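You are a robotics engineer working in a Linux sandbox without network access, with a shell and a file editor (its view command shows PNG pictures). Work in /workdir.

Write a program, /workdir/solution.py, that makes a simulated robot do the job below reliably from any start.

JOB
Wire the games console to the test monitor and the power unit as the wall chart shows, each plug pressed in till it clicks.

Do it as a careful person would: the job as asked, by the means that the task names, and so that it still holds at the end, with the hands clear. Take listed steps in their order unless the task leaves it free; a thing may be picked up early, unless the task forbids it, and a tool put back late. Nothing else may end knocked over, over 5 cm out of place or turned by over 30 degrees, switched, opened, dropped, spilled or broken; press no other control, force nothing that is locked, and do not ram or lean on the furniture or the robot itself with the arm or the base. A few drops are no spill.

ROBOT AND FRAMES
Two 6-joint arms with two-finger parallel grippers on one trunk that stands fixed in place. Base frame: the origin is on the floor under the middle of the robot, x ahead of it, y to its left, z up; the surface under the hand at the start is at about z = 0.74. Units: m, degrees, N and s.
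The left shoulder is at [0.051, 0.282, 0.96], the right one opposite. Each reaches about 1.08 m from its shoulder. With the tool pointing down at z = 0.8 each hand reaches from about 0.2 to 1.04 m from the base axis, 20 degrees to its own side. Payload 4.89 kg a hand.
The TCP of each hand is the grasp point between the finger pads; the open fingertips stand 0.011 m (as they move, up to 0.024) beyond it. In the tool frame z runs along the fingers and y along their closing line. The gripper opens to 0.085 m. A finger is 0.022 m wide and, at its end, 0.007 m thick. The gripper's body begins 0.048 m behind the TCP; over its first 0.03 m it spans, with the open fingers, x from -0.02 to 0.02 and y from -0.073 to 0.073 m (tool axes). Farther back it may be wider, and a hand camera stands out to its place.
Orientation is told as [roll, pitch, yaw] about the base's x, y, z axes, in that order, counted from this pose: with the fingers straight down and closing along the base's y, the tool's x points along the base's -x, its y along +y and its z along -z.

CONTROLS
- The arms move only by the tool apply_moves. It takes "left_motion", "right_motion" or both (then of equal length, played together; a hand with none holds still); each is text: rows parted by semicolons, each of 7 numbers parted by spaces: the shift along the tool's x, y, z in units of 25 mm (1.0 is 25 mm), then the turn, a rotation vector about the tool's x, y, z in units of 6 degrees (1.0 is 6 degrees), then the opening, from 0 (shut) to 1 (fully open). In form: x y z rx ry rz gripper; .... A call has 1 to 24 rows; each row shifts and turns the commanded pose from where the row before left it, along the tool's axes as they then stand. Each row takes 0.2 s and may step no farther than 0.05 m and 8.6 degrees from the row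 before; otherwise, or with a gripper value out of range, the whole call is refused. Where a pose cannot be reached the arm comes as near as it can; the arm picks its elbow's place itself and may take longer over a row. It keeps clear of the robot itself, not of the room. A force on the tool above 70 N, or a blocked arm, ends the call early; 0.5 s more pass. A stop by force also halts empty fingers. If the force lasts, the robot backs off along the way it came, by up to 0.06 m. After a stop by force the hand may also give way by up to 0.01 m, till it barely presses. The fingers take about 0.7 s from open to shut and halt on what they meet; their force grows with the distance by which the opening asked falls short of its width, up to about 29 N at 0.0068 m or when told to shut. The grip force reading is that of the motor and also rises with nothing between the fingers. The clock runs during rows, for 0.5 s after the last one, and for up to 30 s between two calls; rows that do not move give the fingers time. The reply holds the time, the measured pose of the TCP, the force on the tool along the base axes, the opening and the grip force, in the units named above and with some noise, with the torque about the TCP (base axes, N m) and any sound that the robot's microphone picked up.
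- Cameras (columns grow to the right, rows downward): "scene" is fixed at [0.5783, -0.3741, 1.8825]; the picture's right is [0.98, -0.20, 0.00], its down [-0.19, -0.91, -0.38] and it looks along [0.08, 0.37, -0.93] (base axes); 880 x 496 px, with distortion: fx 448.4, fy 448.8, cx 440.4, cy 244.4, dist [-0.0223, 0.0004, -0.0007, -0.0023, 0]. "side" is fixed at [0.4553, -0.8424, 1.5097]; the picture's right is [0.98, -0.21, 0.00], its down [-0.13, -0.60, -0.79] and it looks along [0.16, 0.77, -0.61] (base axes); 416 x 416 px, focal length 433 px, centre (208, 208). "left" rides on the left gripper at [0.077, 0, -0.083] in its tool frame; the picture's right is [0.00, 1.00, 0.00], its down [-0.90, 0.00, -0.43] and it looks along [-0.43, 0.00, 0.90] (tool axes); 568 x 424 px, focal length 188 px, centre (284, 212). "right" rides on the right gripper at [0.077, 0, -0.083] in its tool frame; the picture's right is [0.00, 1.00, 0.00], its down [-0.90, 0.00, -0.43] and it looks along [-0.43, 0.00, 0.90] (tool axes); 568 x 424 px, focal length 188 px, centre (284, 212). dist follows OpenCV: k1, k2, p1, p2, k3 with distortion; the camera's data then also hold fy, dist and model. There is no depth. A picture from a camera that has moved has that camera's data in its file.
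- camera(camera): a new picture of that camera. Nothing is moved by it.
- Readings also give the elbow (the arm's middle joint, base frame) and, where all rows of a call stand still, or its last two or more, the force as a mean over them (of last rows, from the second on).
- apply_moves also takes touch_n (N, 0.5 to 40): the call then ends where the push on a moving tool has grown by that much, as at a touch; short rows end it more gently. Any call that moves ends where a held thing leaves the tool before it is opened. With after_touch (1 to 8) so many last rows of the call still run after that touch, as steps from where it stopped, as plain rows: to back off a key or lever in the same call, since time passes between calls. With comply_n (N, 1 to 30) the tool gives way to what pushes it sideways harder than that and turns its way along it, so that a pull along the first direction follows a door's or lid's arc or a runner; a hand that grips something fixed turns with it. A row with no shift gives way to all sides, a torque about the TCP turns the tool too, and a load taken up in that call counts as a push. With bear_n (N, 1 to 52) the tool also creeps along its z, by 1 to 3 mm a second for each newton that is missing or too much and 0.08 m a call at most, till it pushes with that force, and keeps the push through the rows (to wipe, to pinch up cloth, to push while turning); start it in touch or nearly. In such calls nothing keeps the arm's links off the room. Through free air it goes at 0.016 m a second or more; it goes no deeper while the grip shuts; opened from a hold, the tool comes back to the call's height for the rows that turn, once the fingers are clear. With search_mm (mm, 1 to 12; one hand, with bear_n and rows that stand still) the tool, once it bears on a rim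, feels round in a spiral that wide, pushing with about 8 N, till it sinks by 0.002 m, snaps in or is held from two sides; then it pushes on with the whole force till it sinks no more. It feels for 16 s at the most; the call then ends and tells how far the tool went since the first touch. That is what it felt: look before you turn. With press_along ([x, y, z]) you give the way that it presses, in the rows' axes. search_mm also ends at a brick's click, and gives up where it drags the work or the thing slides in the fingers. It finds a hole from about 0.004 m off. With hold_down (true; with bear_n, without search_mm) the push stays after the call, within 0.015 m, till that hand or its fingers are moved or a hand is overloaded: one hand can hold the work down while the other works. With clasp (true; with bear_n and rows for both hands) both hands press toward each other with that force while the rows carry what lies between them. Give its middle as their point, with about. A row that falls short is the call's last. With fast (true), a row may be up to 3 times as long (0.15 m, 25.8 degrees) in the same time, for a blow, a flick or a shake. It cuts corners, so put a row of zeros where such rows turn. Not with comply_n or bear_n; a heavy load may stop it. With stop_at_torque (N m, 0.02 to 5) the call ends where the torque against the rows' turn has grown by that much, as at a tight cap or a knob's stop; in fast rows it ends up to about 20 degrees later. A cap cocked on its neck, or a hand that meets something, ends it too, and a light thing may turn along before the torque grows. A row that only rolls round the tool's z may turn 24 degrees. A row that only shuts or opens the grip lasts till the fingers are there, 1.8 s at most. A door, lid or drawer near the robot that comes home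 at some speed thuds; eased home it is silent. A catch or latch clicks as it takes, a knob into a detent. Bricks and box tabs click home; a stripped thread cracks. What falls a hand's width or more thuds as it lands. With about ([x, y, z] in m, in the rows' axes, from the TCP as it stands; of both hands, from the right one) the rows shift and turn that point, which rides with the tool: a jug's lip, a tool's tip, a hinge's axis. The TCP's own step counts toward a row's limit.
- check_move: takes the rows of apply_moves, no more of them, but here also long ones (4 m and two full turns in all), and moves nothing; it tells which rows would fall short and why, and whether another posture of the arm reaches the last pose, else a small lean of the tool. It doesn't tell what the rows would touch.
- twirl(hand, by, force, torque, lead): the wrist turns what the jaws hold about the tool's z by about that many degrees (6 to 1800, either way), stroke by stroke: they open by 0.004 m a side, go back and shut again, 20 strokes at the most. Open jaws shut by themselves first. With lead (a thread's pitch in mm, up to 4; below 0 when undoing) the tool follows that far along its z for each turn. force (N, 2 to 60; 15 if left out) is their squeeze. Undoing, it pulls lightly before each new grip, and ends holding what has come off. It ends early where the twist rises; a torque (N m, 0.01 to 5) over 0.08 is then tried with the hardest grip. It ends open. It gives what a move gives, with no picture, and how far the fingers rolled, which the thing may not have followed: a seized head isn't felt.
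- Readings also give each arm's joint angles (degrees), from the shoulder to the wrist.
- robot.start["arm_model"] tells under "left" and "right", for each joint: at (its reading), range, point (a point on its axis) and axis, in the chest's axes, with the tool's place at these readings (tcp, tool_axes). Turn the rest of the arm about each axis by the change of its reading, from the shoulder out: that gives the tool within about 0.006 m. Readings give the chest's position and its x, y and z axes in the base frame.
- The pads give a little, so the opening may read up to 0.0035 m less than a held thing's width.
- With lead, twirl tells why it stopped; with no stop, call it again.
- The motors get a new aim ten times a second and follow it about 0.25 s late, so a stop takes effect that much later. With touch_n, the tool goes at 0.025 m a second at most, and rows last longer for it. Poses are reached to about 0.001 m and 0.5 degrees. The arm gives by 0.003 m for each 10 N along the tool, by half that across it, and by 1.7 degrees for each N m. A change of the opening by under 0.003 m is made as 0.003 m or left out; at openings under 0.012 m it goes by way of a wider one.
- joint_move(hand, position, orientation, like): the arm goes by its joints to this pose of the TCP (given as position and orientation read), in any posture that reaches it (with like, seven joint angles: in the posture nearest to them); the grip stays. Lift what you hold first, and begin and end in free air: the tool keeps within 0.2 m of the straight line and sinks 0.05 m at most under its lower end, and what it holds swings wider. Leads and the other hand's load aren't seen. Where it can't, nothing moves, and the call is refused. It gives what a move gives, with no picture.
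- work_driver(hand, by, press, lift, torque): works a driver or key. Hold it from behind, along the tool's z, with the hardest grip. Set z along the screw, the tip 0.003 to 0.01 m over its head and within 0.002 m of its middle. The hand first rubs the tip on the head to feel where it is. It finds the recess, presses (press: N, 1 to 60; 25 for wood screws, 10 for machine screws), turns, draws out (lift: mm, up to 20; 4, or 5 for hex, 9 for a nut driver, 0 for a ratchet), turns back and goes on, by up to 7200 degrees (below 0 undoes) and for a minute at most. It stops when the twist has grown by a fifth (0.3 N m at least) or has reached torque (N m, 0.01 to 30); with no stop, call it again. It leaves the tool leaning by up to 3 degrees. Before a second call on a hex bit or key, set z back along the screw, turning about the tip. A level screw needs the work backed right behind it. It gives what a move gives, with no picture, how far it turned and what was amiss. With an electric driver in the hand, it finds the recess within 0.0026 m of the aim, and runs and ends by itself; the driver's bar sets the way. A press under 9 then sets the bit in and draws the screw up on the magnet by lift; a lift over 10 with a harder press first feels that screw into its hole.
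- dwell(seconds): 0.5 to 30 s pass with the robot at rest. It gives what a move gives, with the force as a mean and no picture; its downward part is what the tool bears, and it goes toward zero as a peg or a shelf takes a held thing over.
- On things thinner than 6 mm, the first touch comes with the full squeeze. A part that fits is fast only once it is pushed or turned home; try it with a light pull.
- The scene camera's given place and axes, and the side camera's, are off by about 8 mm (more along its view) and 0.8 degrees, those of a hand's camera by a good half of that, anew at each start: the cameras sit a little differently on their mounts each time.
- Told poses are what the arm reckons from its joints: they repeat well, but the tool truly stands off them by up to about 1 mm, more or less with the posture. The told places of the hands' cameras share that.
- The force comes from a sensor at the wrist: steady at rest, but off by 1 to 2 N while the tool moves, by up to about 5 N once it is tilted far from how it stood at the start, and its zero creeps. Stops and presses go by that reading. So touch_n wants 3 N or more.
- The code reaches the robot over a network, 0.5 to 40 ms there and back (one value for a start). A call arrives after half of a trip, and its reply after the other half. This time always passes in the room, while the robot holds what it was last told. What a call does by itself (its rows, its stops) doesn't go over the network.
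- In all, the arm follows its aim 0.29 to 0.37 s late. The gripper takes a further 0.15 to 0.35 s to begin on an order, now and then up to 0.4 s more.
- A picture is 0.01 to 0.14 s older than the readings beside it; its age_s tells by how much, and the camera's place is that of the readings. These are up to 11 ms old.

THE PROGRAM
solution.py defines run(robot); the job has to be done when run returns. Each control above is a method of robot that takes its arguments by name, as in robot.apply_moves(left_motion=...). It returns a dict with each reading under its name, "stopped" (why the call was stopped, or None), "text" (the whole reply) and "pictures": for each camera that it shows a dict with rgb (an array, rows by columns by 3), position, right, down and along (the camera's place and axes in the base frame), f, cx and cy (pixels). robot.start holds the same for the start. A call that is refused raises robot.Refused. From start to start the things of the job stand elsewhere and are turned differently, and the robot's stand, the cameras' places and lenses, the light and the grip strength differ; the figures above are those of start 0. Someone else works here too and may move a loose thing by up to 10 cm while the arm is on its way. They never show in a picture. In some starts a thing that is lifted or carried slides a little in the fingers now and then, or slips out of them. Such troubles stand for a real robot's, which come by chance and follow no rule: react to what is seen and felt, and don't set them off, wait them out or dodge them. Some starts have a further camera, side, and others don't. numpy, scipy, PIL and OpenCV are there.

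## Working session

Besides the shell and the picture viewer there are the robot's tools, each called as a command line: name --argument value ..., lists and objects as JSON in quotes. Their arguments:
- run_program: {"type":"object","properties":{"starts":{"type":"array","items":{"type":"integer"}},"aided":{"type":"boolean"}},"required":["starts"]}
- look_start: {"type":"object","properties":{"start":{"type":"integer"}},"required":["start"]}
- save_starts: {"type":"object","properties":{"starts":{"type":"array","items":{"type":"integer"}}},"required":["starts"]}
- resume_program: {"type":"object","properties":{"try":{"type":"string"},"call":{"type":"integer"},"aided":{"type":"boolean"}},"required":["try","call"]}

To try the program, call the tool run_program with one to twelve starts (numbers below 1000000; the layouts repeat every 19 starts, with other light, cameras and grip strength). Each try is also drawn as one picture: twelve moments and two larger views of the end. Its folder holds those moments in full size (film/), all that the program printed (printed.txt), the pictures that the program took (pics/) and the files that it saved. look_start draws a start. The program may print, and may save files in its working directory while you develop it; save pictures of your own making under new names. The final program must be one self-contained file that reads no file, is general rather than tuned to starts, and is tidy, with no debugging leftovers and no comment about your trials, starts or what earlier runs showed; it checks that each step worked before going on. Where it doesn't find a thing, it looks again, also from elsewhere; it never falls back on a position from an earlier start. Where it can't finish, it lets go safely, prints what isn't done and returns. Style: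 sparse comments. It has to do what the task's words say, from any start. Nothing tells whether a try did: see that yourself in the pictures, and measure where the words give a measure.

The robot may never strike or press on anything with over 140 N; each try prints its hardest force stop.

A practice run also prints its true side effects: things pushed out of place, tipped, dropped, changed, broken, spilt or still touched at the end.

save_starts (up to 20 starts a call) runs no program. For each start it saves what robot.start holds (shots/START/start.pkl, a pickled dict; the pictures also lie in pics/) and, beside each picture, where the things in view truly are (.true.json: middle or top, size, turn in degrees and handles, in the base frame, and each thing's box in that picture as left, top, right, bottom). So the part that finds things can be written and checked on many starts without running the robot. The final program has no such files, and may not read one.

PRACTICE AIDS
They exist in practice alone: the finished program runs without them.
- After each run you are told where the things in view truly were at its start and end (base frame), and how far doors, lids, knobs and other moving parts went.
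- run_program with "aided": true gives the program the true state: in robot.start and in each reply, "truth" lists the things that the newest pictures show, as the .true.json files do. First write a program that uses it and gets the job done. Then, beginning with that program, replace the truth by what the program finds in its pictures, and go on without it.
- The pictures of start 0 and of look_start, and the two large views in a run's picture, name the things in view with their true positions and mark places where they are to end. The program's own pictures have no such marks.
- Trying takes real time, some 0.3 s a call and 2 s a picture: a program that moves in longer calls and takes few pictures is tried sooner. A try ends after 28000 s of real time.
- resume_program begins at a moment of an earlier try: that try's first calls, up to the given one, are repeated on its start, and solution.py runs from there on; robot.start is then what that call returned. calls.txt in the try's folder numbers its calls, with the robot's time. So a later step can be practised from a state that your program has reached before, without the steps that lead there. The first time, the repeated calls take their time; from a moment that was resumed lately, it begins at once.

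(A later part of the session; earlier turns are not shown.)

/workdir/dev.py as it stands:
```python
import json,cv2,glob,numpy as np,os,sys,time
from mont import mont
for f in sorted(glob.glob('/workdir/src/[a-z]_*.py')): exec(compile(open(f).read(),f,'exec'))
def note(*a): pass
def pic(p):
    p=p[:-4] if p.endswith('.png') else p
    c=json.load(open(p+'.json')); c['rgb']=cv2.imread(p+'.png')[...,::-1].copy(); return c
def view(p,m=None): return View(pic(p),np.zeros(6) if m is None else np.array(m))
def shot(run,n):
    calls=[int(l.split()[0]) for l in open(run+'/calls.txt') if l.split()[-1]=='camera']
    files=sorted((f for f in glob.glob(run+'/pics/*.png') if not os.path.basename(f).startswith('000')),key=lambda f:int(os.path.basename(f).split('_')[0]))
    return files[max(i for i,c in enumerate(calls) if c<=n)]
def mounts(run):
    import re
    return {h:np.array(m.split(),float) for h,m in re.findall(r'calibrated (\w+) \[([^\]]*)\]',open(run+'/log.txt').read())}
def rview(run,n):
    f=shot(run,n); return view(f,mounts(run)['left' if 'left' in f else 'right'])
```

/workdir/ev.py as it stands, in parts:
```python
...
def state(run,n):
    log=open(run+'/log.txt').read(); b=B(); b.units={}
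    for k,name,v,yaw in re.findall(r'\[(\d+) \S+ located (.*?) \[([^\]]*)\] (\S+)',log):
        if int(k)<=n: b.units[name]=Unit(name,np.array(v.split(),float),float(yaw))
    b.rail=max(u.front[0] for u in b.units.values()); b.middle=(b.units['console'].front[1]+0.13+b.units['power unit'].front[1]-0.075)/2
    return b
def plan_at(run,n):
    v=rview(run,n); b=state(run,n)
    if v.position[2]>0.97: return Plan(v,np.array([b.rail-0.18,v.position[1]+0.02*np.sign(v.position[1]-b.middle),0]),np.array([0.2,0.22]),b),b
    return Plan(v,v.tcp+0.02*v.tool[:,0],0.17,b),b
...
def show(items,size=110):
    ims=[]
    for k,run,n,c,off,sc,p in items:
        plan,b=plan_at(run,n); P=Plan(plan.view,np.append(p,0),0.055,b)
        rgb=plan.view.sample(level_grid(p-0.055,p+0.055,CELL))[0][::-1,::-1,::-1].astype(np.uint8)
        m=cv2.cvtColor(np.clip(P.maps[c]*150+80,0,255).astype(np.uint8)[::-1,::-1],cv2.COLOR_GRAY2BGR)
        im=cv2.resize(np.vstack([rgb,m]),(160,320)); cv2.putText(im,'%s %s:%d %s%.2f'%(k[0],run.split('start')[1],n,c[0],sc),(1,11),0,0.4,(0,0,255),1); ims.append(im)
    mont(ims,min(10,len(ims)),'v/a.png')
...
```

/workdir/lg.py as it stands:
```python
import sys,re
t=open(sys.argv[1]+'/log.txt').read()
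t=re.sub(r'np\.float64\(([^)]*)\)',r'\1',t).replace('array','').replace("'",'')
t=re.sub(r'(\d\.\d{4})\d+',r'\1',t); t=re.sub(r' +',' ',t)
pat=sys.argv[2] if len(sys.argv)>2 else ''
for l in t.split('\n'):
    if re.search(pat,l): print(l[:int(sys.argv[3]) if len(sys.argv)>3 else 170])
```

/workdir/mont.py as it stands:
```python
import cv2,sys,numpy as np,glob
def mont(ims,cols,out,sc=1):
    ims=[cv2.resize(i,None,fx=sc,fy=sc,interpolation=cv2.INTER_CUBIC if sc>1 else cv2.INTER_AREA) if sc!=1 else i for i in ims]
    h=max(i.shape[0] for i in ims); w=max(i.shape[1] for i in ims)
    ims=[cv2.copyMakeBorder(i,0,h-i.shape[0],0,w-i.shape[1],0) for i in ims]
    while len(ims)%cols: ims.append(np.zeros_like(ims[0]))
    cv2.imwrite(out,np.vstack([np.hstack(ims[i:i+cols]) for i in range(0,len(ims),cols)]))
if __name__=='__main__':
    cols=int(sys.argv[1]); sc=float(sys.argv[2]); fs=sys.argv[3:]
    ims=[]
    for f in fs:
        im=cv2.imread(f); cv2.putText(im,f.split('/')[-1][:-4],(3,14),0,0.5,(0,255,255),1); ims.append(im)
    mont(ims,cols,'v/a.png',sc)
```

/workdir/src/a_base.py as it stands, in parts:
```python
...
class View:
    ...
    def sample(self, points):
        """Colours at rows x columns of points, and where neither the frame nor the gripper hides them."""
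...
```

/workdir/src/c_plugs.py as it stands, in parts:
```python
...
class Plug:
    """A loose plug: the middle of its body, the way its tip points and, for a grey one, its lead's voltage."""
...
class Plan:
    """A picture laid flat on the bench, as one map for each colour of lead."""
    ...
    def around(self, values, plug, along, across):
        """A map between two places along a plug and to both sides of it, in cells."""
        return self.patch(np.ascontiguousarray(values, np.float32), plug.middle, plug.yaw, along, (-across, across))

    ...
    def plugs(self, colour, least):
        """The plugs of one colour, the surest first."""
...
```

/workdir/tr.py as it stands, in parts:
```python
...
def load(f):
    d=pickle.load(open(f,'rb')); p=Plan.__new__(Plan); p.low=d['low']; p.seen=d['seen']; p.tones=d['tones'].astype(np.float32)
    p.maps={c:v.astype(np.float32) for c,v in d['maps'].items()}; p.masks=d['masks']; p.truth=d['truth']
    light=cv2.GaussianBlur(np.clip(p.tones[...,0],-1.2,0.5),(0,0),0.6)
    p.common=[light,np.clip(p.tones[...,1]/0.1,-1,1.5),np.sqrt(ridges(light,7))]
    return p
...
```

```bash
cd /workdir && sed -n 341,660p src/d_job.py; cat src/dev_tail.py
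```

```text
            if place is not None:
                return self.drag(arm, place, [0, 0, 0], np.array([0.15, 0, 0]))
        return False

    def lay_down(self, arm, plug, taker):
        """Lays the held plug on a free place that the taker reaches."""
        front = min(unit.front[0] for unit in self.units.values())
        over = np.array([front - 0.1, np.clip(arm.position[1], self.middle - 0.3, self.middle + 0.3), TABLE + TRAVEL_HEIGHT])
        while not taker.reaches(over) and abs(over[1] - taker.shoulder[1]) > 0.1:
            over[1] += 0.02 * SIDE[taker.name]
        self.carry(arm, [*arm.position[:2], TABLE + TRAVEL_HEIGHT])
        self.carry(arm, over, [0, 0, np.clip(arm.angles[2], -90, 90)])
        plan = Plan(arm.look(), arm.position, 0.25, self)
        grid = np.mgrid[-0.2:0.05:0.01, -0.16:0.16:0.01].reshape(2, -1).T + arm.position[:2]
        places = np.array([(x, y, TABLE + PLUG_RADIUS) for x, y in grid])
        worth = np.minimum(plan.room(places), 0.035) - 0.08 * np.linalg.norm((places - arm.position)[:, :2], axis=1)
        worth -= (places[:, 0] > front - 0.1) | (places[:, 0] < self.rail - BENCH_DEPTH + MARGIN)
        worth -= [not (arm.reaches(place) and taker.reaches(place + 0.1 * UP, spare=0.03)) for place in places]
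        place = places[np.argmax(worth)]
        note("laying down", plug.colour, place, worth.max())
        self.carry(arm, [*place[:2], arm.position[2]])
        arm.move([*arm.position[:2], TABLE + TIP - 0.002], step=0.004, touch_n=4)
        arm.move(arm.position + 0.001 * UP)
        plug.middle, plug.yaw = np.append(arm.position[:2], place[2]), wrap(arm.angles[2])
        self.loose.append(plug)
        self.let_go(arm, 0.05)

    def put_away(self, arm, plug, taker):
        arm.rest()
        if arm.holds():
            self.lay_down(arm, plug, taker)
        else:
            note("LOST")
            self.let_go(arm)

    def stance(self, unit, label, side):
        """The hand for a socket, and the roll that it needs to get there."""
        home = unit.socket(label) + 0.02 * UP
        for hand in sorted(HANDS, key=lambda h: -side * SIDE[h]):
            for roll in range(0, 25, 4):
                angles = [-SIDE[hand] * roll, 0, unit.yaw]
                if self.arms[hand].reaches(home, angles):
                    return hand, angles[0]
        return "left" if home[1] > 0 else "right", -np.sign(home[1]) * 24

    def sight(self, arm, unit, label):
        """Measures a socket again with the plug in the hand; gives that view if the unit is still at the rail."""
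        before, inward = unit.socket(label), np.sign(self.middle - unit.socket(label)[1])
        spots = [before - 0.05 * heading(unit.yaw) + (0, inward * aside, 0.057) for aside in (0.075, -0.075, 0.1, -0.1)]
        for spot in filter(arm.reaches, spots):
            if not self.carry(arm, spot, [0, 0, unit.yaw]):
                return None
            view = arm.look()
            if unit.refit(view, label):
                note("socket", unit.name, label, unit.socket(label), (unit.socket(label) - before) * 1000, round(unit.yaw, 1))
                unit.backed = unit.socket(label)[0] > before[0] - 0.005
                return view if unit.backed else None
        unit.backed = False
        return None

    def rock(self, arm, forward, tip, swing):
        """Rocks a plug about its tip while pushing, as a tilted one jams in the socket's mouth."""
        for part in (0.5, 0.5, -1, -0.5, -0.5, 1):
            if not arm.clicked and arm.holds():
                arm.press(forward, 24, 1.0, part * np.array(swing), tip)

    def push_home(self, arm, forward, tip, mouth):
        """Works a plug that touches the socket in, with no more force than it takes; false if it finds no hole."""
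        touch, angles = arm.position, arm.angles

        def on_rim(least=0.0015):
            return (arm.position - touch) @ forward < least and (arm.position - mouth) @ forward < 0.0027

        arm.press(forward, 15, 1.2)
        note("pressed", "travel", ((arm.position - touch) * 1000).round(1), arm.clicked, arm.reading("ft_force"))
        for least, swing in ((0.0007, (0, 6, 0)), (0.0015, (0, 0, 6)), (0.0015, (0, 12, 0))):
            if not arm.clicked and on_rim(least):
                arm.ease(forward)
                arm.move(touch - 0.001 * forward, angles)
                arm.press(forward, 20, 0.8, about=tip, search_mm=5)
                note("searched", "travel", ((arm.position - touch) * 1000).round(1), arm.clicked, (arm.reply["stopped"] or "")[30:90])
                if on_rim():
                    return False
            if not arm.clicked and arm.has_plug():
                arm.press(forward, 27, 1.4)
                note("harder", "travel", ((arm.position - touch) * 1000).round(1), arm.clicked, arm.reading("ft_force"))
            if not arm.clicked:
                self.rock(arm, forward, tip, swing)
                note("rocked", "travel", ((arm.position - touch) * 1000).round(1), arm.clicked, arm.reading("orientation"))
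        return not on_rim()

    def thumb_home(self, arm, socket, angles, tip):
        """Takes a plug that is part way in by its strain relief, where the fingers cannot slide, and works it home."""
        forward, left = heading(angles[2]), heading(angles[2] + 90)
        arm.ease(forward)
        socket = socket + ((arm.position + axes(arm.angles) @ tip - socket) @ left) * left
        tip = np.array([-(0.011 + BODY + NOSE), 0, 0.006])
        behind = socket - 0.004 * forward - axes(angles) @ tip
        arm.grip(AJAR)
        if arm.move(behind, angles, step=0.004, touch_n=6):
            arm.grip(0.007)
            arm.move(behind + 0.016 * forward, step=0.001, touch_n=5)
        arm.grip(0)
        for force, swing in ((28, (0, 8, 0)), (36, (0, 0, 6)), (47, (0, 14, 0)), (47, None)):
            if arm.holds() and not arm.clicked:
                arm.press(forward, force, 1.4)
                note("thumbed", force, ((arm.position - behind) * 1000).round(1), arm.clicked, arm.reading("width"))
                if swing:
                    self.rock(arm, forward, tip, swing)
        return tip

    def withdraw(self, arm, forward, tip):
        """Rocks an unlatched plug out of a socket without dragging the unit along."""
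        start, angles = arm.position + axes(arm.angles) @ tip, arm.angles
        for pitch in (0, 4, -4, 8, -8, 0):
            turned = angles + (0, pitch, 0)
            arm.move(arm.position + (axes(arm.angles) - axes(turned)) @ tip, turned)
            if arm.move(start - 0.03 * forward - axes(turned) @ tip, step=0.002, touch_n=6):
                return True
        return False

    def seat(self, arm, unit, label, roll, drop):
        """Presses the held plug into a socket; true once it has clicked."""
        colour = unit.sockets[label][0]
        if not (self.carry(arm, [*arm.position[:2], TABLE + TRAVEL_HEIGHT - 0.01])
                and self.carry(arm, unit.socket(label) - 0.13 * heading(unit.yaw) + 0.057 * UP, [0, 0, unit.yaw])):
            return False
        views = [arm.look(), self.sight(arm, unit, label)]
        if views[1] is None:
            return False
        tip, pitch = held_pose(views, colour, drop)
        note("held", "drop %.4f" % drop, tip * 1000, pitch)
        if not 0.0195 < -tip[0] < 0.035:
            return False
        forward = heading(unit.yaw)
        angles = Rotation.from_euler("ZXY", [unit.yaw, roll, -pitch], degrees=True).as_euler("xyz", degrees=True)
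        socket = np.append(unit.socket(label)[:2], arm.table + SOCKET_HEIGHT + 0.0003)
        mouth = socket - axes(angles) @ tip
        if not (self.carry(arm, mouth - 0.012 * forward + 0.03 * UP, angles) and self.carry(arm, mouth - 0.008 * forward)):
            return False
        arm.rest()
        arm.clicked = False
        arm.move(mouth - 0.006 * forward, angles)
        entered = False
        if arm.has_plug() and not arm.move(mouth + 0.012 * forward, step=0.001, touch_n=4):
            note("touch", ((arm.position - mouth) * 1000).round(1))
            entered = self.push_home(arm, forward, tip, mouth)
            for _ in range(2):
                if entered and not arm.clicked:
                    tip = self.thumb_home(arm, socket, [roll, 0, unit.yaw], tip)
        arm.ease(forward)
        if arm.clicked or not (self.withdraw(arm, forward, tip) and arm.holds()) and entered:
            self.let_go(arm)
            unit.seated[label] = arm.clicked
            return True
        note("withdrawn")
        unit.backed = False
        return False

    def tug(self, arm, plug, label):
        """Draws the held grey plug to the left till one far end follows it, or one lies beyond its lead's length."""
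        watcher = self.arms["right"]
        self.parked.discard("right")
        self.carry(arm, arm.position + 0.015 * UP)
        aside = min(arm.position[1] - self.middle - 0.44, -0.05)
        before, start = self.survey(watcher, aside, ["grey"])[1], arm.position

        def span(end):
            return np.linalg.norm((end.middle - arm.position)[:2])

        while plug.lead is None and arm.position[1] < self.middle + 0.47 and self.carry(arm, arm.position + (0, 0.04, 0)):
            after = self.survey(watcher, aside, ["grey"])[1]
            still, left, come = match_up(before, after, 0.008)
            beyond = [b for a, b in still if a.score + b.score > -3 and span(b) > LEAD_LENGTH + 0.02]
            shifts = sorted(((b.apart(a), b) for a, b in match_up(left, come, arm.position[1] - start[1] + 0.02)[0]
                             if a.score + b.score > -4 and 0.3 < span(b) < LEAD_LENGTH + 0.02), key=lambda s: -s[0])
            note("tug", [(round(s, 3), b.middle) for s, b in shifts], len(left), len(come), "beyond", [b.middle for b in beyond])
            if len(beyond) == 1:
                plug.lead, beyond[0].lead = label, OTHER_SUPPLY[label]
            elif shifts and shifts[0][0] > max([0.025] + [2 * shift for shift, _ in shifts[1:]]) and span(shifts[0][1]) > 0.45:
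                plug.lead = shifts[0][1].lead = label
            elif len(left) != len(come):
                before, start = after, arm.position
        self.park(watcher)
        return plug.lead == label

    def late(self):
        return max(arm.reply["clock"] for arm in self.arms.values()) > TIME_LIMIT

    def connect(self, name, label, side, patient=False):
        """Gets a plug into a socket; when patient, it leaves one that lies under another lead for later."""
        unit = self.units[name]
        colour = unit.sockets[label][0]
        misses = pulls = 0
        for _ in range(9):
            if label in unit.seated or self.late() or not (unit.backed or self.back_up(unit)):
                break
            hand, roll = self.stance(unit, label, side)
            plug = self.search(colour, label, side)
            if plug is None:
                if pulls > 1 or not self.draw_in(colour, side):
                    break
                pulls += 1
                continue
            picker = "left" if colour == "grey" and plug.lead is None else hand
            over = plug.middle + 0.02 * heading(plug.yaw) + 0.1 * UP
            arm = self.use(picker if self.arms[picker].reaches(over) else HANDS[picker == "left"])
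            note("== ", name, label, hand, roll, "by", arm.name)
            plug, plan = self.inspect(arm, plug)
            if plug is None or self.choose(colour, label, side, any_end=True) is not plug:
                continue
            lean = self.lean(plug)
            buried = lean is not None and (misses > 1 or pulls < 2 and self.overhung(arm, plug, plan))
            if buried and patient:
                break
            if buried or lean is None:
                misses, pulls = 0, pulls + 1
                if self.pull_out(arm, plug, plan, buried or plan.covered(plug)):
                    continue
                if lean is None:
                    break
            drop = self.take(arm, plug, plan, lean, buried or misses > 0 or plan.covered(plug))
            if drop is None:
                misses += plug in self.loose
                continue
            known = colour != "grey" or plug.lead == label or arm.name == "left" and self.tug(arm, plug, label)
            if not (known and arm.name == hand and drop < TIP - 0.001 and self.seat(arm, unit, label, roll, drop)):
                self.put_away(arm, plug, self.arms[hand if known else "left"])
        return label in unit.seated

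    def shaded(self, unit, label, side):
        """How much the cord from a socket would hang over other loose plugs."""
        path = [unit.socket(label) - out * heading(unit.yaw) - side * aside * heading(unit.yaw + 90)
                for out, aside in ((0.02, 0), (0.05, 0), (0.08, 0.01), (0.11, 0.03), (0.13, 0.06), (0.15, 0.1))]
        gaps = [min(np.linalg.norm((p.middle - point)[:2]) for point in path) for p in self.loose if p.colour != unit.sockets[label][0]]
        return sum(np.exp(-(gap / 0.035) ** 2) for gap in gaps)

    def wire_phono(self, name, side):
        unit = self.units[name]
        waiting = [label for label in PHONO if label not in unit.seated]
        for patient in (True, False):
            todo, waiting = waiting, []
            while todo:
                label = min(todo, key=lambda l: self.shaded(unit, l, side) + side * unit.socket(l)[1])
                todo.remove(label)
                if not self.connect(name, label, side, patient and bool(todo or waiting)):
                    waiting.append(label)

    def wire_supply(self):
        for label, name in SUPPLIED.items():
            if self.connect(name, label, 1):
                self.connect("power unit", label, -1)

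    def review(self):
        """Looks at all the sockets, and counts those that show their hole as free again."""
        for unit in sorted(self.units.values(), key=lambda u: -u.front[1]):
            arm = self.use("left" if unit.front[1] > 0 else "right")
            self.rise(arm, 0.15)
            arm.face(unit.front, 0.2, 0.22)
            empty = unit.sightings(arm.look(), 0.008, unit.seated)
            note("review", unit.name, list(empty))
            unit.seated = {label: clicked for label, clicked in unit.seated.items() if label not in empty}

    def unfinished(self):
        """The sockets without a plug that has clicked."""
        return [f"{name} {label}" for name, (_, _, sockets) in UNITS.items() for label, _, _ in sockets
                if name not in self.units or not self.units[name].seated.get(label)]

    def prepare(self):
        """Finds and measures the units and sets them against the rail; false if that fails."""
        if not (self.find_units() and self.calibrate(self.use("left"), ("console", "monitor"))
                and self.calibrate(self.use("right"), ("monitor", "power unit"))):
            return False
        for name in ("power unit", "monitor", "console"):
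            self.back_up(self.units[name])
        self.rail = max(unit.front[0] for unit in self.units.values())
        return True

    def wire(self):
        """The inner sockets go first, so that no cord hangs over the plugs that are still loose."""
        self.duds = []
        for hand in HANDS:
            for aside in (0.14, 0.29):
                self.survey(self.use(hand), SIDE[hand] * aside)
        self.wire_phono("monitor", -1)
        self.wire_supply()
        self.wire_phono("console", 1)
        self.review()
        self.least_odds -= 1

    def leave(self):
        """Sets down what is still held and takes the hands clear."""
        for arm in self.arms.values():
            arm.rest()
            if arm.opening == 0 and arm.holds():
                arm.move([*arm.position[:2], TABLE + TIP], step=0.004, touch_n=4)
                self.let_go(arm)
            self.park(arm)


def run(robot):
    bench = Bench(robot)
    try:
        if any(bench.prepare() for _ in range(3)):
            for _ in range(PASSES):
                if any(unit.free() for unit in bench.units.values()) and not bench.late():
                    bench.wire()
    except robot.Refused as refusal:
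        print("Stopped by a refused move:", refusal)
    bench.leave()
    unfinished = bench.unfinished()
    print("Not done, no plug clicked home in: " + ", ".join(unfinished) if unfinished else "All ten plugs clicked home.")


np.set_printoptions(precision=4, suppress=True, linewidth=200)
_state = {"n": 0, "clock": 0.0, "robot": None}


def note(*args):
    with open("log.txt", "a") as f:
        print("[%d %.0fs]" % (_state["n"], _state["clock"]), *args, file=f)


class _Spy:
    def __init__(self, robot):
        self._r, self.start, self.Refused = robot, robot.start, robot.Refused
        _state["robot"] = self
        self.truth = []

    def __getattr__(self, name):
        def call(**kw):
            if _state["clock"] > 1900:
                raise SystemExit("dev time cap")
            reply = getattr(self._r, name)(**kw)
            _state["n"] += 1
            _state["clock"] = reply.get("clock", _state["clock"])
            if reply.get("truth"):
                self.truth = reply["truth"]
                if name == "camera":
                    import json
                    json.dump(reply["truth"], open("truth_%03d.json" % _state["n"], "w"))
            text = reply.get("text", "")
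            if "heard" in text:
                note("  heard:", text.partition("heard")[2].split("\n")[0][:60])
            if reply.get("stopped") and "touch_n" not in kw:
                note("  stopped:", reply["stopped"])
            return reply
        return call


_run = run


def run(robot):
    try:
        _run(_Spy(robot))
    except SystemExit as e:
        print(e)
```

```bash
cd /workdir && python3 lg.py runs/026_start19 . 200 | tail -70; cat runs/026_start19/printed.txt | tail -5; cat sh.py
```

```text
[812 1499s] found []
[815 1505s] found []
[818 1510s] found []
[821 1515s] found []
[824 1521s] found [(g, ([ 0.682, -0.049]), -54, -2.38), (g, ([ 0.67 , -0.015]), 92, -2.94)]
[824 1521s] == power unit 12 V right 0.0 by right
[827 1526s] found [(g12 V, ([ 0.679, -0.05 ]), -62, -3.35)]
[827 1526s] neighbours 74 113 covered False
[839 1546s] pinched roll 0 run 0.00 touch 0.0041 width 0.0032 table 0.7400
[845 1553s] found []
[848 1557s] found []
[851 1562s] found [(g, ([0.66, 0. ]), 104, -3.43)]
[855 1572s] found []
[858 1577s] found [(g, ([0.823, 0.364]), -12, -2.24)]
[861 1582s] found []
[865 1590s] found []
[868 1594s] found []
[871 1600s] found []
[874 1606s] found []
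[877 1612s] found []
[880 1617s] found [(g, ([ 0.664, -0.004]), 110, -2.04)]
[884 1628s] found []
[887 1633s] found [(g, ([0.667, 0.024]), 86, -1.03)]
[890 1638s] found [(g, ([0.704, 0.222]), 176, -3.42)]
[893 1642s] found []
[894 1646s] == power unit 12 V right 0.0 by right
[897 1652s] found [(r, ([0.665, 0.031]), 106, -3.26)]
[900 1663s] found []
[903 1667s] found [(g, ([ 0.498, -0.448]), -174, -3.4)]
[903 1667s] == power unit 12 V right 0.0 by right
[906 1673s] found []
[909 1678s] found []
[912 1682s] found []
[915 1687s] found []
[919 1697s] found []
[922 1702s] found [(g, ([0.823, 0.365]), -12, -3.12)]
[925 1706s] found []
[929 1714s] found []
[932 1718s] found []
[935 1724s] found []
[938 1729s] found []
[941 1735s] found []
[944 1740s] found [(g, ([ 0.666, -0.007]), 110, -2.75)]
[948 1750s] found []
[951 1755s] found [(g, ([0.667, 0.024]), 86, -1.14)]
[954 1760s] found []
[957 1764s] found []
[958 1768s] == power unit 12 V right 0.0 by right
[961 1774s] found []
[964 1784s] found []
[967 1788s] found []
[970 1794s] found []
[974 1802s] found [(g, ([0.661, 0.001]), 100, -2.21), (g, ([ 0.67 , -0.033]), -78, -2.49)]
[977 1807s] found []
[980 1810s] found []
[984 1819s] found []
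[987 1824s] found []
[990 1829s] found []
[993 1834s] found []
[996 1838s] found []
[999 1843s] found [(g, ([ 0.664, -0.003]), 110, -2.14)]
[1003 1853s] found []
[1006 1858s] found [(g, ([0.666, 0.025]), 86, -0.19)]
[1009 1863s] found []
[1012 1867s] found []
[1013 1871s] == power unit 12 V right 0.0 by right
[1016 1877s] found [(r, ([0.665, 0.029]), 106, -3.24)]
[1019 1888s] found []
[1022 1892s] found []
[1025 1897s] found [(g, ([ 0.66 , -0.002]), 102, -2.22)]
dev time cap
from dev import *
ims=[]
for a in sys.argv[2:]:
    if ':' in a:
        st,a=a.split(':'); run='runs/%s_start%s'%(sys.argv[1],st)
    im=cv2.imread(shot(run,int(a)))[:340].copy(); cv2.putText(im,st+':'+a,(3,14),0,0.5,(0,0,255),1); ims.append(im)
mont(ims,min(3,len(ims)),'v/a.png')
```

```bash
cd /workdir && python3 lg.py runs/026_start19 . 220 | awk -F'[][ ]' '$2<400' | sed -n '1,14p;95,175p'; ls runs/026_start19/pics | grep png | awk -F_ '$1>290 && $1<400' | tr '\n' ' '
```

```text
[6 7s] units {console: (0.9218, ([0.756, 0.198, 0.778]), 8.0), monitor: (0.8762, ([ 0.772, -0.068, 0.778]), 4.0), power unit: (0.9508, ([ 0.772, -0.278, 0.778]), -4.0)}
[19 28s] calibrated left [ 0.0022 0.0058 -0.0046 -0.0059 0.002 0.0008] 0.0547 {console: (([0.7666, 0.2043, 0.7783]), 5.5842), monitor: (([ 0.7861, -0.0729, 0.7783]), 4.2175)}
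[32 53s] calibrated right [ 0.0014 0.0009 -0.0037 -0.0085 0.0137 -0.0091] 0.0501 {monitor: (([ 0.7863, -0.0717, 0.7773]), 4.3698), power unit: (([ 0.7868, -0.2889, 0.7773]), -2.1304)}
[35 59s] located power unit [ 0.7863 -0.2888 0.7773] -2.1875
[40 71s] shoved power unit 0.0 0.0115
[48 79s] located power unit [ 0.7969 -0.2888 0.7773] -2.5822
[52 88s] shoved power unit 0.062 0.0061
[60 96s] located power unit [ 0.8 -0.2929 0.7773] -0.1116
[63 98s] located monitor [ 0.7861 -0.0717 0.7773] 4.3596
[67 108s] shoved monitor 0.0 0.0074
[75 115s] located monitor [ 0.7929 -0.0707 0.7773] 4.2171
[81 133s] shoved monitor -0.097 0.0147
[89 140s] located monitor [ 0.8007 -0.0648 0.7773] -0.0054
[92 144s] located console [0.7668 0.2038 0.7783] 5.5638
[349 639s] == power unit 12 V right 0.0 by right
[352 642s] found []
[352 642s] == power unit 12 V right 0.0 by right
[355 649s] found []
[358 658s] found []
[361 663s] found []
[364 668s] found []
[368 677s] found []
[371 682s] found []
[374 687s] found []
[378 695s] found []
[381 700s] found []
[384 705s] found []
[387 710s] found []
[390 715s] found [(g, ([ 0.664, -0.022]), 92, -2.25)]
[390 715s] == power unit 12 V right 0.0 by right
[393 723s] found [(g12 V, ([ 0.663, -0.014]), 88, -1.46)]
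[393 723s] neighbours 79 80 covered False
293_left.png 312_right.png 316_right.png 319_right.png 331_right.png 334_right.png 352_left.png 355_left.png 365_left.png 377_left.png 380_left.png 398_right.png 
```

```bash
cd /workdir && python3 lg.py runs/026_start19 . 260 | awk -F'[][ ]' '$2>92 && $2<356' | grep -v "pressed\|touch\|heard\|socket\|held\|harder"; grep -n "camera" runs/026_start19/calls.txt | sed -n '30,70p' | cut -c1-100; cat dev.py
```

```text
[97 156s] shoved console 0.0 0.0246
[104 162s] located console [0.7907 0.2081 0.7783] 4.5772
[109 175s] shoved console -0.117 0.0192
[116 181s] located console [0.7999 0.2156 0.7783] -0.1312
[119 186s] found [(w, ([0.628, 0.192]), 84, 8.12), (r, ([0.564, 0.232]), 76, 5.17), (g, ([0.638, 0.125]), 96, 7.44), (g, ([0.569, 0.114]), 90, 7.0)]
[122 194s] found [(y, ([0.641, 0.318]), 92, 7.08), (w, ([0.628, 0.19 ]), 84, 8.9), (r, ([0.563, 0.231]), 76, 7.34)]
[126 205s] found [(y, ([ 0.688, -0.192]), -88, 4.21), (r, ([ 0.478, -0.272]), -102, 0.29)]
[129 213s] found [(y, ([ 0.688, -0.191]), -86, 5.78), (w, ([ 0.552, -0.31 ]), -104, 2.4), (r, ([ 0.478, -0.271]), -102, 4.7), (g, ([ 0.678, -0.387]), -84, 3.49), (g, ([ 0.634, -0.392]), -88, 0.84)]
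[129 213s] == monitor R right 0.0 by right
[132 220s] found [(w, ([ 0.552, -0.31 ]), -104, 2.56), (r, ([ 0.477, -0.27 ]), -102, 4.67), (g, ([ 0.635, -0.393]), -88, 1.21)]
[132 220s] neighbours 0 0 covered False
[156 275s] rocked travel [ 7.8 -0.5 0.5] True [0.1 0.9 0.3]
[161 281s] == monitor L right 0.0 by right
[164 285s] found [(w, ([ 0.551, -0.311]), -104, 6.29), (g, ([ 0.635, -0.393]), -90, 4.07), (g, ([ 0.678, -0.386]), -88, 3.65)]
[164 285s] neighbours 0 0 covered False
[191 343s] == monitor VIDEO right 0.0 by right
[194 347s] found [(y, ([ 0.688, -0.191]), -88, 7.75)]
[194 347s] neighbours 0 0 covered False
[222 405s] == console 9 V left -0.0 by left
[225 409s] found [(g, ([0.561, 0.118]), 92, 4.6), (g, ([0.638, 0.127]), 76, 2.12)]
[225 409s] neighbours 120 63 covered False
[242 435s] found [(g, ([ 0.634, -0.391]), -84, 4.58), (g, ([ 0.678, -0.386]), -84, 3.42)]
[246 441s] found [(g, ([ 0.674, -0.359]), -82, 5.18), (g, ([ 0.634, -0.391]), -84, 3.63)]
[246 441s] tug [(0.027, ([ 0.6745, -0.3592, 0.746 ]))] 1 1 beyond []
[269 484s] == power unit 9 V right 0.0 by right
[272 487s] found [(g12 V, ([ 0.633, -0.39 ]), -86, 5.21), (g9 V, ([ 0.663, -0.286]), -78, 4.95)]
[275 493s] found [(g12 V, ([ 0.634, -0.39 ]), -84, 6.45), (g9 V, ([ 0.665, -0.286]), -76, 4.33)]
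[275 493s] == power unit 9 V right 0.0 by right
[278 499s] found [(g9 V, ([ 0.665, -0.286]), -78, 5.5)]
[278 499s] neighbours 0 0 covered False
[306 552s] == monitor 12 V left -8.0 by left
[309 556s] found [(g12 V, ([0.563, 0.118]), 90, 5.28)]
[309 556s] neighbours 3 98 covered False
[312 563s] pulling out grey at [0.5629 0.0714 0.746 ] [0, 0, 85.9999] of 60 buried True
[316 571s] on the cord 0.0034
[318 576s] == monitor 12 V left -8.0 by left
[321 578s] found [(y, ([0.658, 0.024]), 118, -2.23), (r, ([0.657, 0.032]), 122, -1.57), (g12 V, ([0.557, 0.062]), 92, 5.99), (g, ([ 0.665, -0.013]), -78, -2.13)]
[321 578s] neighbours 0 0 covered False
[349 639s] == power unit 12 V right 0.0 by right
[352 642s] found []
[352 642s] == power unit 12 V right 0.0 by right
[355 649s] found []
194:194 347.0 s camera
205:205 373.8 s camera
208:208 380.0 s camera
225:225 409.1 s camera
228:228 415.2 s camera
231:231 417.6 s camera
242:242 434.8 s camera
246:246 441.1 s camera
251:251 452.3 s camera
254:254 458.4 s camera
272:272 487.3 s camera
275:275 492.8 s camera
278:278 498.9 s camera
289:289 522.1 s camera
292:292 528.2 s camera
309:309 556.1 s camera
312:312 562.9 s camera
321:321 578.0 s camera
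332:332 607.2 s camera
335:335 613.3 s camera
352:352 642.4 s camera
355:355 649.2 s camera
358:358 658.1 s camera
361:361 662.6 s camera
364:364 668.0 s camera
368:368 677.3 s camera
371:371 682.2 s camera
374:374 686.6 s camera
378:378 695.1 s camera
381:381 700.0 s camera
384:384 705.0 s camera
387:387 709.9 s camera
390:390 714.7 s camera
393:393 723.0 s camera
396:396 729.3 s camera
399:399 731.7 s camera
409:409 744.5 s camera
412:412 754.6 s camera
415:415 759.0 s camera
418:418 764.4 s camera
422:422 773.1 s camera
import json,cv2,glob,numpy as np,os,sys,time
from mont import mont
for f in sorted(glob.glob('/workdir/src/[a-z]_*.py')): exec(compile(open(f).read(),f,'exec'))
def note(*a): pass
def pic(p):
    p=p[:-4] if p.endswith('.png') else p
    c=json.load(open(p+'.json')); c['rgb']=cv2.imread(p+'.png')[...,::-1].copy(); return c
def view(p,m=None): return View(pic(p),np.zeros(6) if m is None else np.array(m))
def shot(run,n):
    calls=[int(l.split()[0]) for l in open(run+'/calls.txt') if l.split()[-1]=='camera']
    files=sorted((f for f in glob.glob(run+'/pics/*.png') if not os.path.basename(f).startswith('000')),key=lambda f:int(os.path.basename(f).split('_')[0]))
    return files[max(i for i,c in enumerate(calls) if c<=n)]
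def mounts(run):
    import re
    return {h:np.array(m.split(),float) for h,m in re.findall(r'calibrated (\w+) \[([^\]]*)\]',open(run+'/log.txt').read())}
def rview(run,n):
    f=shot(run,n); return view(f,mounts(run)['left' if 'left' in f else 'right'])
```

```bash
cd /workdir && python3 sh.py 026 19:275 19:278 19:289 19:352 19:355 19:358; python3 - <<'E'
import json
for n in (275,278,289,292,309,352,355,358):
    t=json.load(open('/workdir/runs/026_start19/truth_%03d.json'%n))
    print(n,[(x.get('name')[:22], [round(v,3) for v in (x.get('middle') or x.get('top') or x.get('position'))], x.get('turn')) for x in t if 'plug' in x.get('name') and 'phono' not in x.get('name')])
E
```

```text
Traceback (most recent call last):
  File "<stdin>", line 4, in <module>
TypeError: 'NoneType' object is not iterable
```

View /workdir/v/a.png

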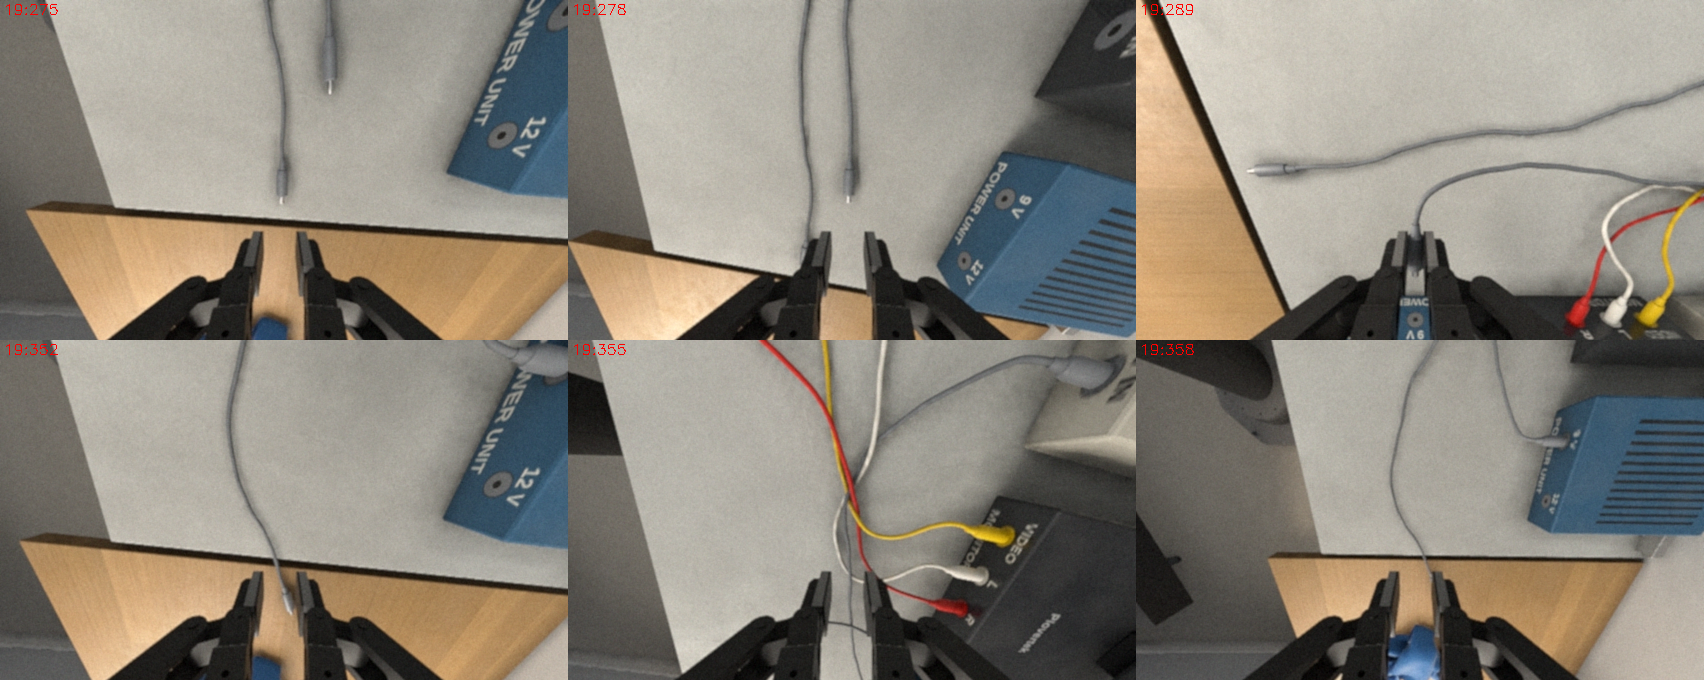

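```bash
cd /workdir && python3 sh.py 026 19:361 19:364 19:378 19:381 19:384 19:387; python3 - <<'E'
import json
t=json.load(open('/workdir/runs/026_start19/truth_361.json'))
for x in t: print(x)
E
cat ev.py | head -80
```

```text
{'name': 'yellow phono lead', 'centre': [0.648, 0.129, 0.749], 'corners': [[0.636, 0.342, 0.746], [0.682, -0.011, 0.759], [0.767, 0.014, 0.778], [0.639, 0.346, 0.746]], 'top_z': 0.778}
{'name': 'yellow phono plug', 'centre': [0.645, 0.37, 0.746], 'size': [0.012, 0.012, 0.035], 'yaw': 165.0, 'tilt': 90, 'foot_top_z': [0.74, 0.752]}
{'name': 'yellow phono plug', 'centre': [0.791, 0.014, 0.778], 'size': [0.012, 0.012, 0.035], 'yaw': -90.0, 'tilt': 90, 'foot_top_z': [0.772, 0.784]}
{'name': 'white phono lead', 'centre': [0.672, 0.07, 0.752], 'corners': [[0.628, 0.283, 0.747], [0.681, -0.07, 0.754], [0.767, -0.028, 0.778], [0.628, 0.283, 0.747]], 'top_z': 0.778}
{'name': 'white phono plug', 'centre': [0.622, 0.307, 0.746], 'size': [0.012, 0.012, 0.035], 'yaw': -163.0, 'tilt': 88, 'foot_top_z': [0.738, 0.755]}
{'name': 'white phono plug', 'centre': [0.791, -0.028, 0.778], 'size': [0.012, 0.012, 0.035], 'yaw': -89.0, 'tilt': 91, 'foot_top_z': [0.772, 0.784]}
{'name': 'red phono lead', 'centre': [0.622, 0.079, 0.751], 'corners': [[0.557, 0.26, 0.745], [0.717, -0.067, 0.764], [0.767, -0.07, 0.777], [0.564, 0.277, 0.746]], 'top_z': 0.777}
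{'name': 'red phono plug', 'centre': [0.573, 0.3, 0.746], 'size': [0.012, 0.012, 0.035], 'yaw': 158.0, 'tilt': 90, 'foot_top_z': [0.74, 0.752]}
{'name': 'red phono plug', 'centre': [0.791, -0.07, 0.778], 'size': [0.012, 0.012, 0.035], 'yaw': -90.0, 'tilt': 91, 'foot_top_z': [0.772, 0.784]}
{'name': 'grey supply lead', 'centre': [0.7, -0.055, 0.761], 'corners': [[0.699, 0.091, 0.755], [0.745, -0.25, 0.776], [0.767, -0.257, 0.778], [0.767, 0.125, 0.778]], 'top_z': 0.778}
{'name': 'grey supply plug', 'centre': [0.792, 0.125, 0.778], 'size': [0.012, 0.012, 0.036], 'yaw': 91.0, 'tilt': 91, 'foot_top_z': [0.772, 0.784]}
{'name': 'grey supply plug', 'centre': [0.792, -0.257, 0.778], 'size': [0.012, 0.012, 0.036], 'yaw': -91.0, 'tilt': 90, 'foot_top_z': [0.772, 0.784]}
{'name': 'grey supply lead', 'centre': [0.635, -0.265, 0.749], 'corners': [[0.646, -0.467, 0.746], [0.648, -0.471, 0.746], [0.767, -0.14, 0.778], [0.656, -0.148, 0.754]], 'top_z': 0.778}
{'name': 'grey supply plug', 'centre': [0.792, -0.14, 0.778], 'size': [0.012, 0.012, 0.036], 'yaw': 91.0, 'tilt': 90, 'foot_top_z': [0.771, 0.785]}
{'name': 'grey supply plug', 'centre': [0.657, -0.494, 0.746], 'size': [0.012, 0.012, 0.036], 'yaw': -159.0, 'tilt': 90, 'foot_top_z': [0.74, 0.752]}
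{'name': 'duster', 'centre': [0.61, -0.695, 0.762], 'corners': [[0.496, -0.675, 0.741], [0.567, -0.776, 0.746], [0.701, -0.76, 0.757], [0.62, -0.599, 0.746]], 'top_z': 0.795, 'own_corners': [[0.583, -0.75, 0.741], [0.496, -0.675, 0.741], [0.63, -0.721, 0.792], [0.699, -0.766, 0.743]], 'lies_open': 0.2}
from dev import *
import re,pickle
from multiprocessing import Pool
class B: pass
def state(run,n):
    log=open(run+'/log.txt').read(); b=B(); b.units={}
    for k,name,v,yaw in re.findall(r'\[(\d+) \S+ located (.*?) \[([^\]]*)\] (\S+)',log):
        if int(k)<=n: b.units[name]=Unit(name,np.array(v.split(),float),float(yaw))
    b.rail=max(u.front[0] for u in b.units.values()); b.middle=(b.units['console'].front[1]+0.13+b.units['power unit'].front[1]-0.075)/2
    return b
def plan_at(run,n):
    v=rview(run,n); b=state(run,n)
    if v.position[2]>0.97: return Plan(v,np.array([b.rail-0.18,v.position[1]+0.02*np.sign(v.position[1]-b.middle),0]),np.array([0.2,0.22]),b),b
    return Plan(v,v.tcp+0.02*v.tool[:,0],0.17,b),b
def one(a):
    run,n=a; plan,b=plan_at(run,n)
    try: t=[x for x in json.load(open(run+'/truth_%03d.json'%n)) if 'plug' in x['name']]
    except Exception: return []
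    out=[]
    for c in COLOURS:
        f=plan.plugs(c,-2.5); T=[x for x in t if x['name'].startswith(c)]
        for x in T:
            p=np.array(x['centre']); off=abs(p[1]-b.middle+0.013)>0.4
            g=[q for q in f if np.linalg.norm((q.middle-p)[:2])<0.012]
            if p[2]>0.76:
                q0=plan.view.on_level(plan.view.project(p),0.746); f=[q for q in f if np.linalg.norm(q.middle-q0)>0.02]; continue
            if g: out.append(('tp',run,n,c,off,round(g[0].score,2),p[:2])); f.remove(g[0])
            elif plan.around(plan.seen|True,Plug(c,p,0,0),(-30,30),30).mean()>0.99 and plan.view.sample(p[None,None]+np.array([[(0.02,0,0),(-0.02,0,0),(0,0.02,0),(0,-0.02,0)]]))[1].all(): out.append(('miss',run,n,c,off,0,p[:2]))
        out+=[('fp',run,n,c,None,round(q.score,2),q.middle[:2].round(3)) for q in f]
    return out
def show(items,size=110):
    ims=[]
    for k,run,n,c,off,sc,p in items:
        plan,b=plan_at(run,n); P=Plan(plan.view,np.append(p,0),0.055,b)
        rgb=plan.view.sample(level_grid(p-0.055,p+0.055,CELL))[0][::-1,::-1,::-1].astype(np.uint8)
        m=cv2.cvtColor(np.clip(P.maps[c]*150+80,0,255).astype(np.uint8)[::-1,::-1],cv2.COLOR_GRAY2BGR)
        im=cv2.resize(np.vstack([rgb,m]),(160,320)); cv2.putText(im,'%s %s:%d %s%.2f'%(k[0],run.split('start')[1],n,c[0],sc),(1,11),0,0.4,(0,0,255),1); ims.append(im)
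    mont(ims,min(10,len(ims)),'v/a.png')
if __name__=='__main__':
    jobs=[(run,int(n)) for r in sys.argv[1:] for run in sorted(glob.glob('runs/'+r+'*')) for n in re.findall(r'\[(\d+) \S+ found',open(run+'/log.txt').read())]
    cv2.setNumThreads(1)
    jobs=jobs[::int(os.environ.get('K',1))]; res=sum(Pool(os.cpu_count()).map(one,jobs),[]); pickle.dump(res,open('v/ev.pkl','wb'))
    print(len(jobs),'pictures')
    for c in COLOURS:
        k=lambda *a:sum(r[0]==a[0] and r[3]==c and (len(a)<2 or r[4]==a[1]) for r in res)
        print(c,'on: tp',k('tp',False),'miss',k('miss',False),'| off: tp',k('tp',True),'miss',k('miss',True),'| fp',k('fp'))
```

View /workdir/v/a.png

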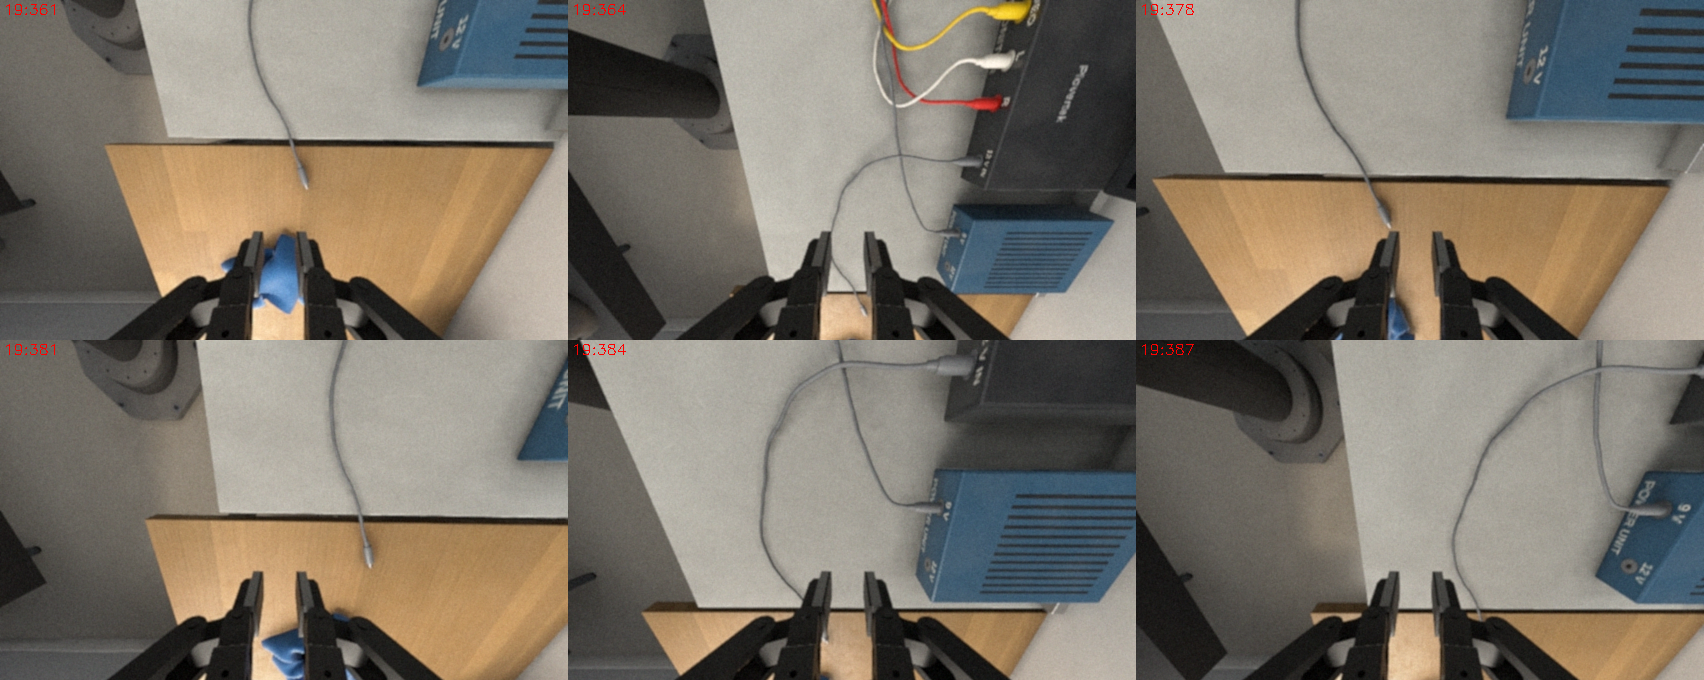

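```bash
cd /workdir && cat > t40.py <<'E'
from ev import *
run='runs/026_start19'
items=[]
for n in (361,378,381):
    plan,b=plan_at(run,n); p=np.array([0.657,-0.494,0.746])
    P=Plan(plan.view,p,np.array([0.25,0.2]),b)
    print(n,b.middle,[(q.middle.round(3),q.yaw,round(q.score,1)) for q in P.plugs('grey',-12)])
    pl=Plug('grey',p,-69,0)
    print(P.around(P.seen,pl,(-24,22),7).mean())
    print(P.around(P.tones[...,0],pl,(-10,10),3).mean(),P.around(P.tones[...,1],pl,(-10,10),3).mean(),P.around(P.tones[...,2],pl,(-10,10),3).mean(), P.around(P.maps['grey'],pl,(-10,10),3).mean())
    items.append(('miss',run,n,'grey',1,0,p[:2]))
show(items)
E
python3 t40.py
```

```text
361 -0.011149999999999986 [(array([ 0.478, -0.445,  0.746]), -180.0, -3.8), (array([ 0.657, -0.487,  0.746]), -68.0, -4.7), (array([ 0.522, -0.448,  0.746]), -172.0, -5.9), (array([ 0.693, -0.448,  0.746]), -172.0, -6.1), (array([ 0.52 , -0.43 ,  0.746]), 170.0, -7.0), (array([ 0.644, -0.436,  0.746]), 0.0, -7.3), (array([ 0.551, -0.448,  0.746]), -174.0, -7.4), (array([ 0.586, -0.448,  0.746]), -174.0, -7.8), (array([ 0.592, -0.365,  0.746]), 122.0, -8.3), (array([ 0.581, -0.327,  0.746]), 106.0, -8.7), (array([ 0.625, -0.41 ,  0.746]), 112.0, -9.5), (array([ 0.677, -0.429,  0.746]), 12.0, -9.6), (array([ 0.608, -0.395,  0.746]), 134.0, -10.4)]
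1.0
-0.22367953 0.02848315 0.005555841 0.5038424
378 -0.011149999999999986 [(array([ 0.657, -0.487,  0.746]), -70.0, -3.5), (array([ 0.826, -0.443,  0.746]), 0.0, -5.5), (array([ 0.478, -0.443,  0.746]), -180.0, -6.1), (array([ 0.623, -0.431,  0.746]), 172.0, -6.2), (array([ 0.587, -0.427,  0.746]), 12.0, -7.0), (array([ 0.771, -0.449,  0.746]), -12.0, -7.1), (array([ 0.585, -0.328,  0.746]), 104.0, -7.3), (array([ 0.509, -0.449,  0.746]), -12.0, -7.5), (array([ 0.599, -0.449,  0.746]), -12.0, -8.0), (array([ 0.595, -0.362,  0.746]), -72.0, -8.8), (array([ 0.615, -0.391,  0.746]), -52.0, -8.8)]
0.83049923
-0.31702355 0.028691737 -0.0013844796 0.5582207
381 -0.011149999999999986 [(array([ 0.828, -0.442,  0.746]), 0.0, -5.2), (array([ 0.657, -0.492,  0.746]), -62.0, -5.7), (array([ 0.643, -0.434,  0.746]), 0.0, -6.7), (array([ 0.696, -0.449,  0.746]), -12.0, -7.0), (array([ 0.509, -0.45 ,  0.746]), -168.0, -7.0), (array([ 0.749, -0.441,  0.746]), 178.0, -7.1), (array([ 0.794, -0.442,  0.746]), 2.0, -7.3), (array([ 0.579, -0.322,  0.746]), 104.0, -7.5), (array([ 0.592, -0.369,  0.746]), -72.0, -8.1), (array([ 0.765, -0.455,  0.746]), 86.0, -9.2), (array([ 0.607, -0.395,  0.746]), 132.0, -9.3)]
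1.0
-0.094300106 0.030749755 -0.0055685067 0.43977293
```

View /workdir/v/a.png

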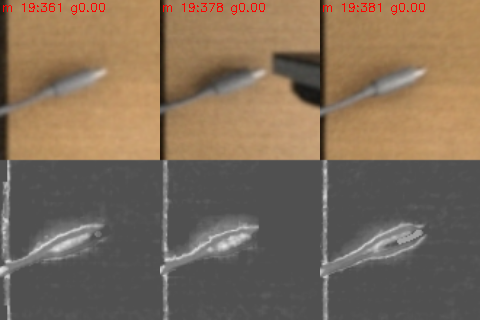

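```bash
cd /workdir && cat > t41.py <<'E'
from ev import *
def cases(a):
    run,n=a
    try: t=[x for x in json.load(open(run+'/truth_%03d.json'%n)) if 'plug' in x['name']]
    except Exception: return []
    b=state(run,n); v=rview(run,n); out=[]
    for x in t:
        p=np.array(x['centre'])
        if p[2]<0.755 and p[2]>0.74 and abs(p[1]-b.middle+0.013)>0.41 and np.linalg.norm((p-v.position)[:2])<0.3 and v.sample(p[None,None]+np.array([[(0.025,0,0),(-0.025,0,0),(0,0.025,0),(0,-0.025,0)]]))[1].all():
            out.append((run,n,x['name'].split()[0],p))
    return out
jobs=[(run,int(n)) for r in sys.argv[1:] for run in sorted(glob.glob('runs/'+r+'*')) for n in re.findall(r'\[(\d+) \S+ found',open(run+'/log.txt').read())]
res=sum(Pool(2).map(cases,jobs),[]); pickle.dump(res,open('v/off.pkl','wb'))
import collections
print(collections.Counter((r[0][5:],r[2]) for r in res))
E
time python3 t41.py 020 024 026
```

```text
Counter({('026_start19', 'grey'): 25, ('024_start6', 'white'): 20, ('024_start13', 'grey'): 7, ('024_start13', 'yellow'): 6, ('024_start15', 'yellow'): 6, ('024_start6', 'yellow'): 6, ('020_start17', 'yellow'): 5, ('024_start9', 'yellow'): 3, ('026_start27', 'yellow'): 3, ('024_start10', 'grey'): 2, ('024_start17', 'yellow'): 2, ('024_start2', 'grey'): 2, ('024_start3', 'yellow'): 2, ('024_start8', 'yellow'): 2, ('026_start14', 'grey'): 2, ('026_start20', 'grey'): 2, ('026_start27', 'grey'): 2, ('020_start1', 'grey'): 1, ('020_start2', 'grey'): 1, ('026_start21', 'grey'): 1})
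real	0m7.582s
user	0m13.051s
sys	0m0.686s
```

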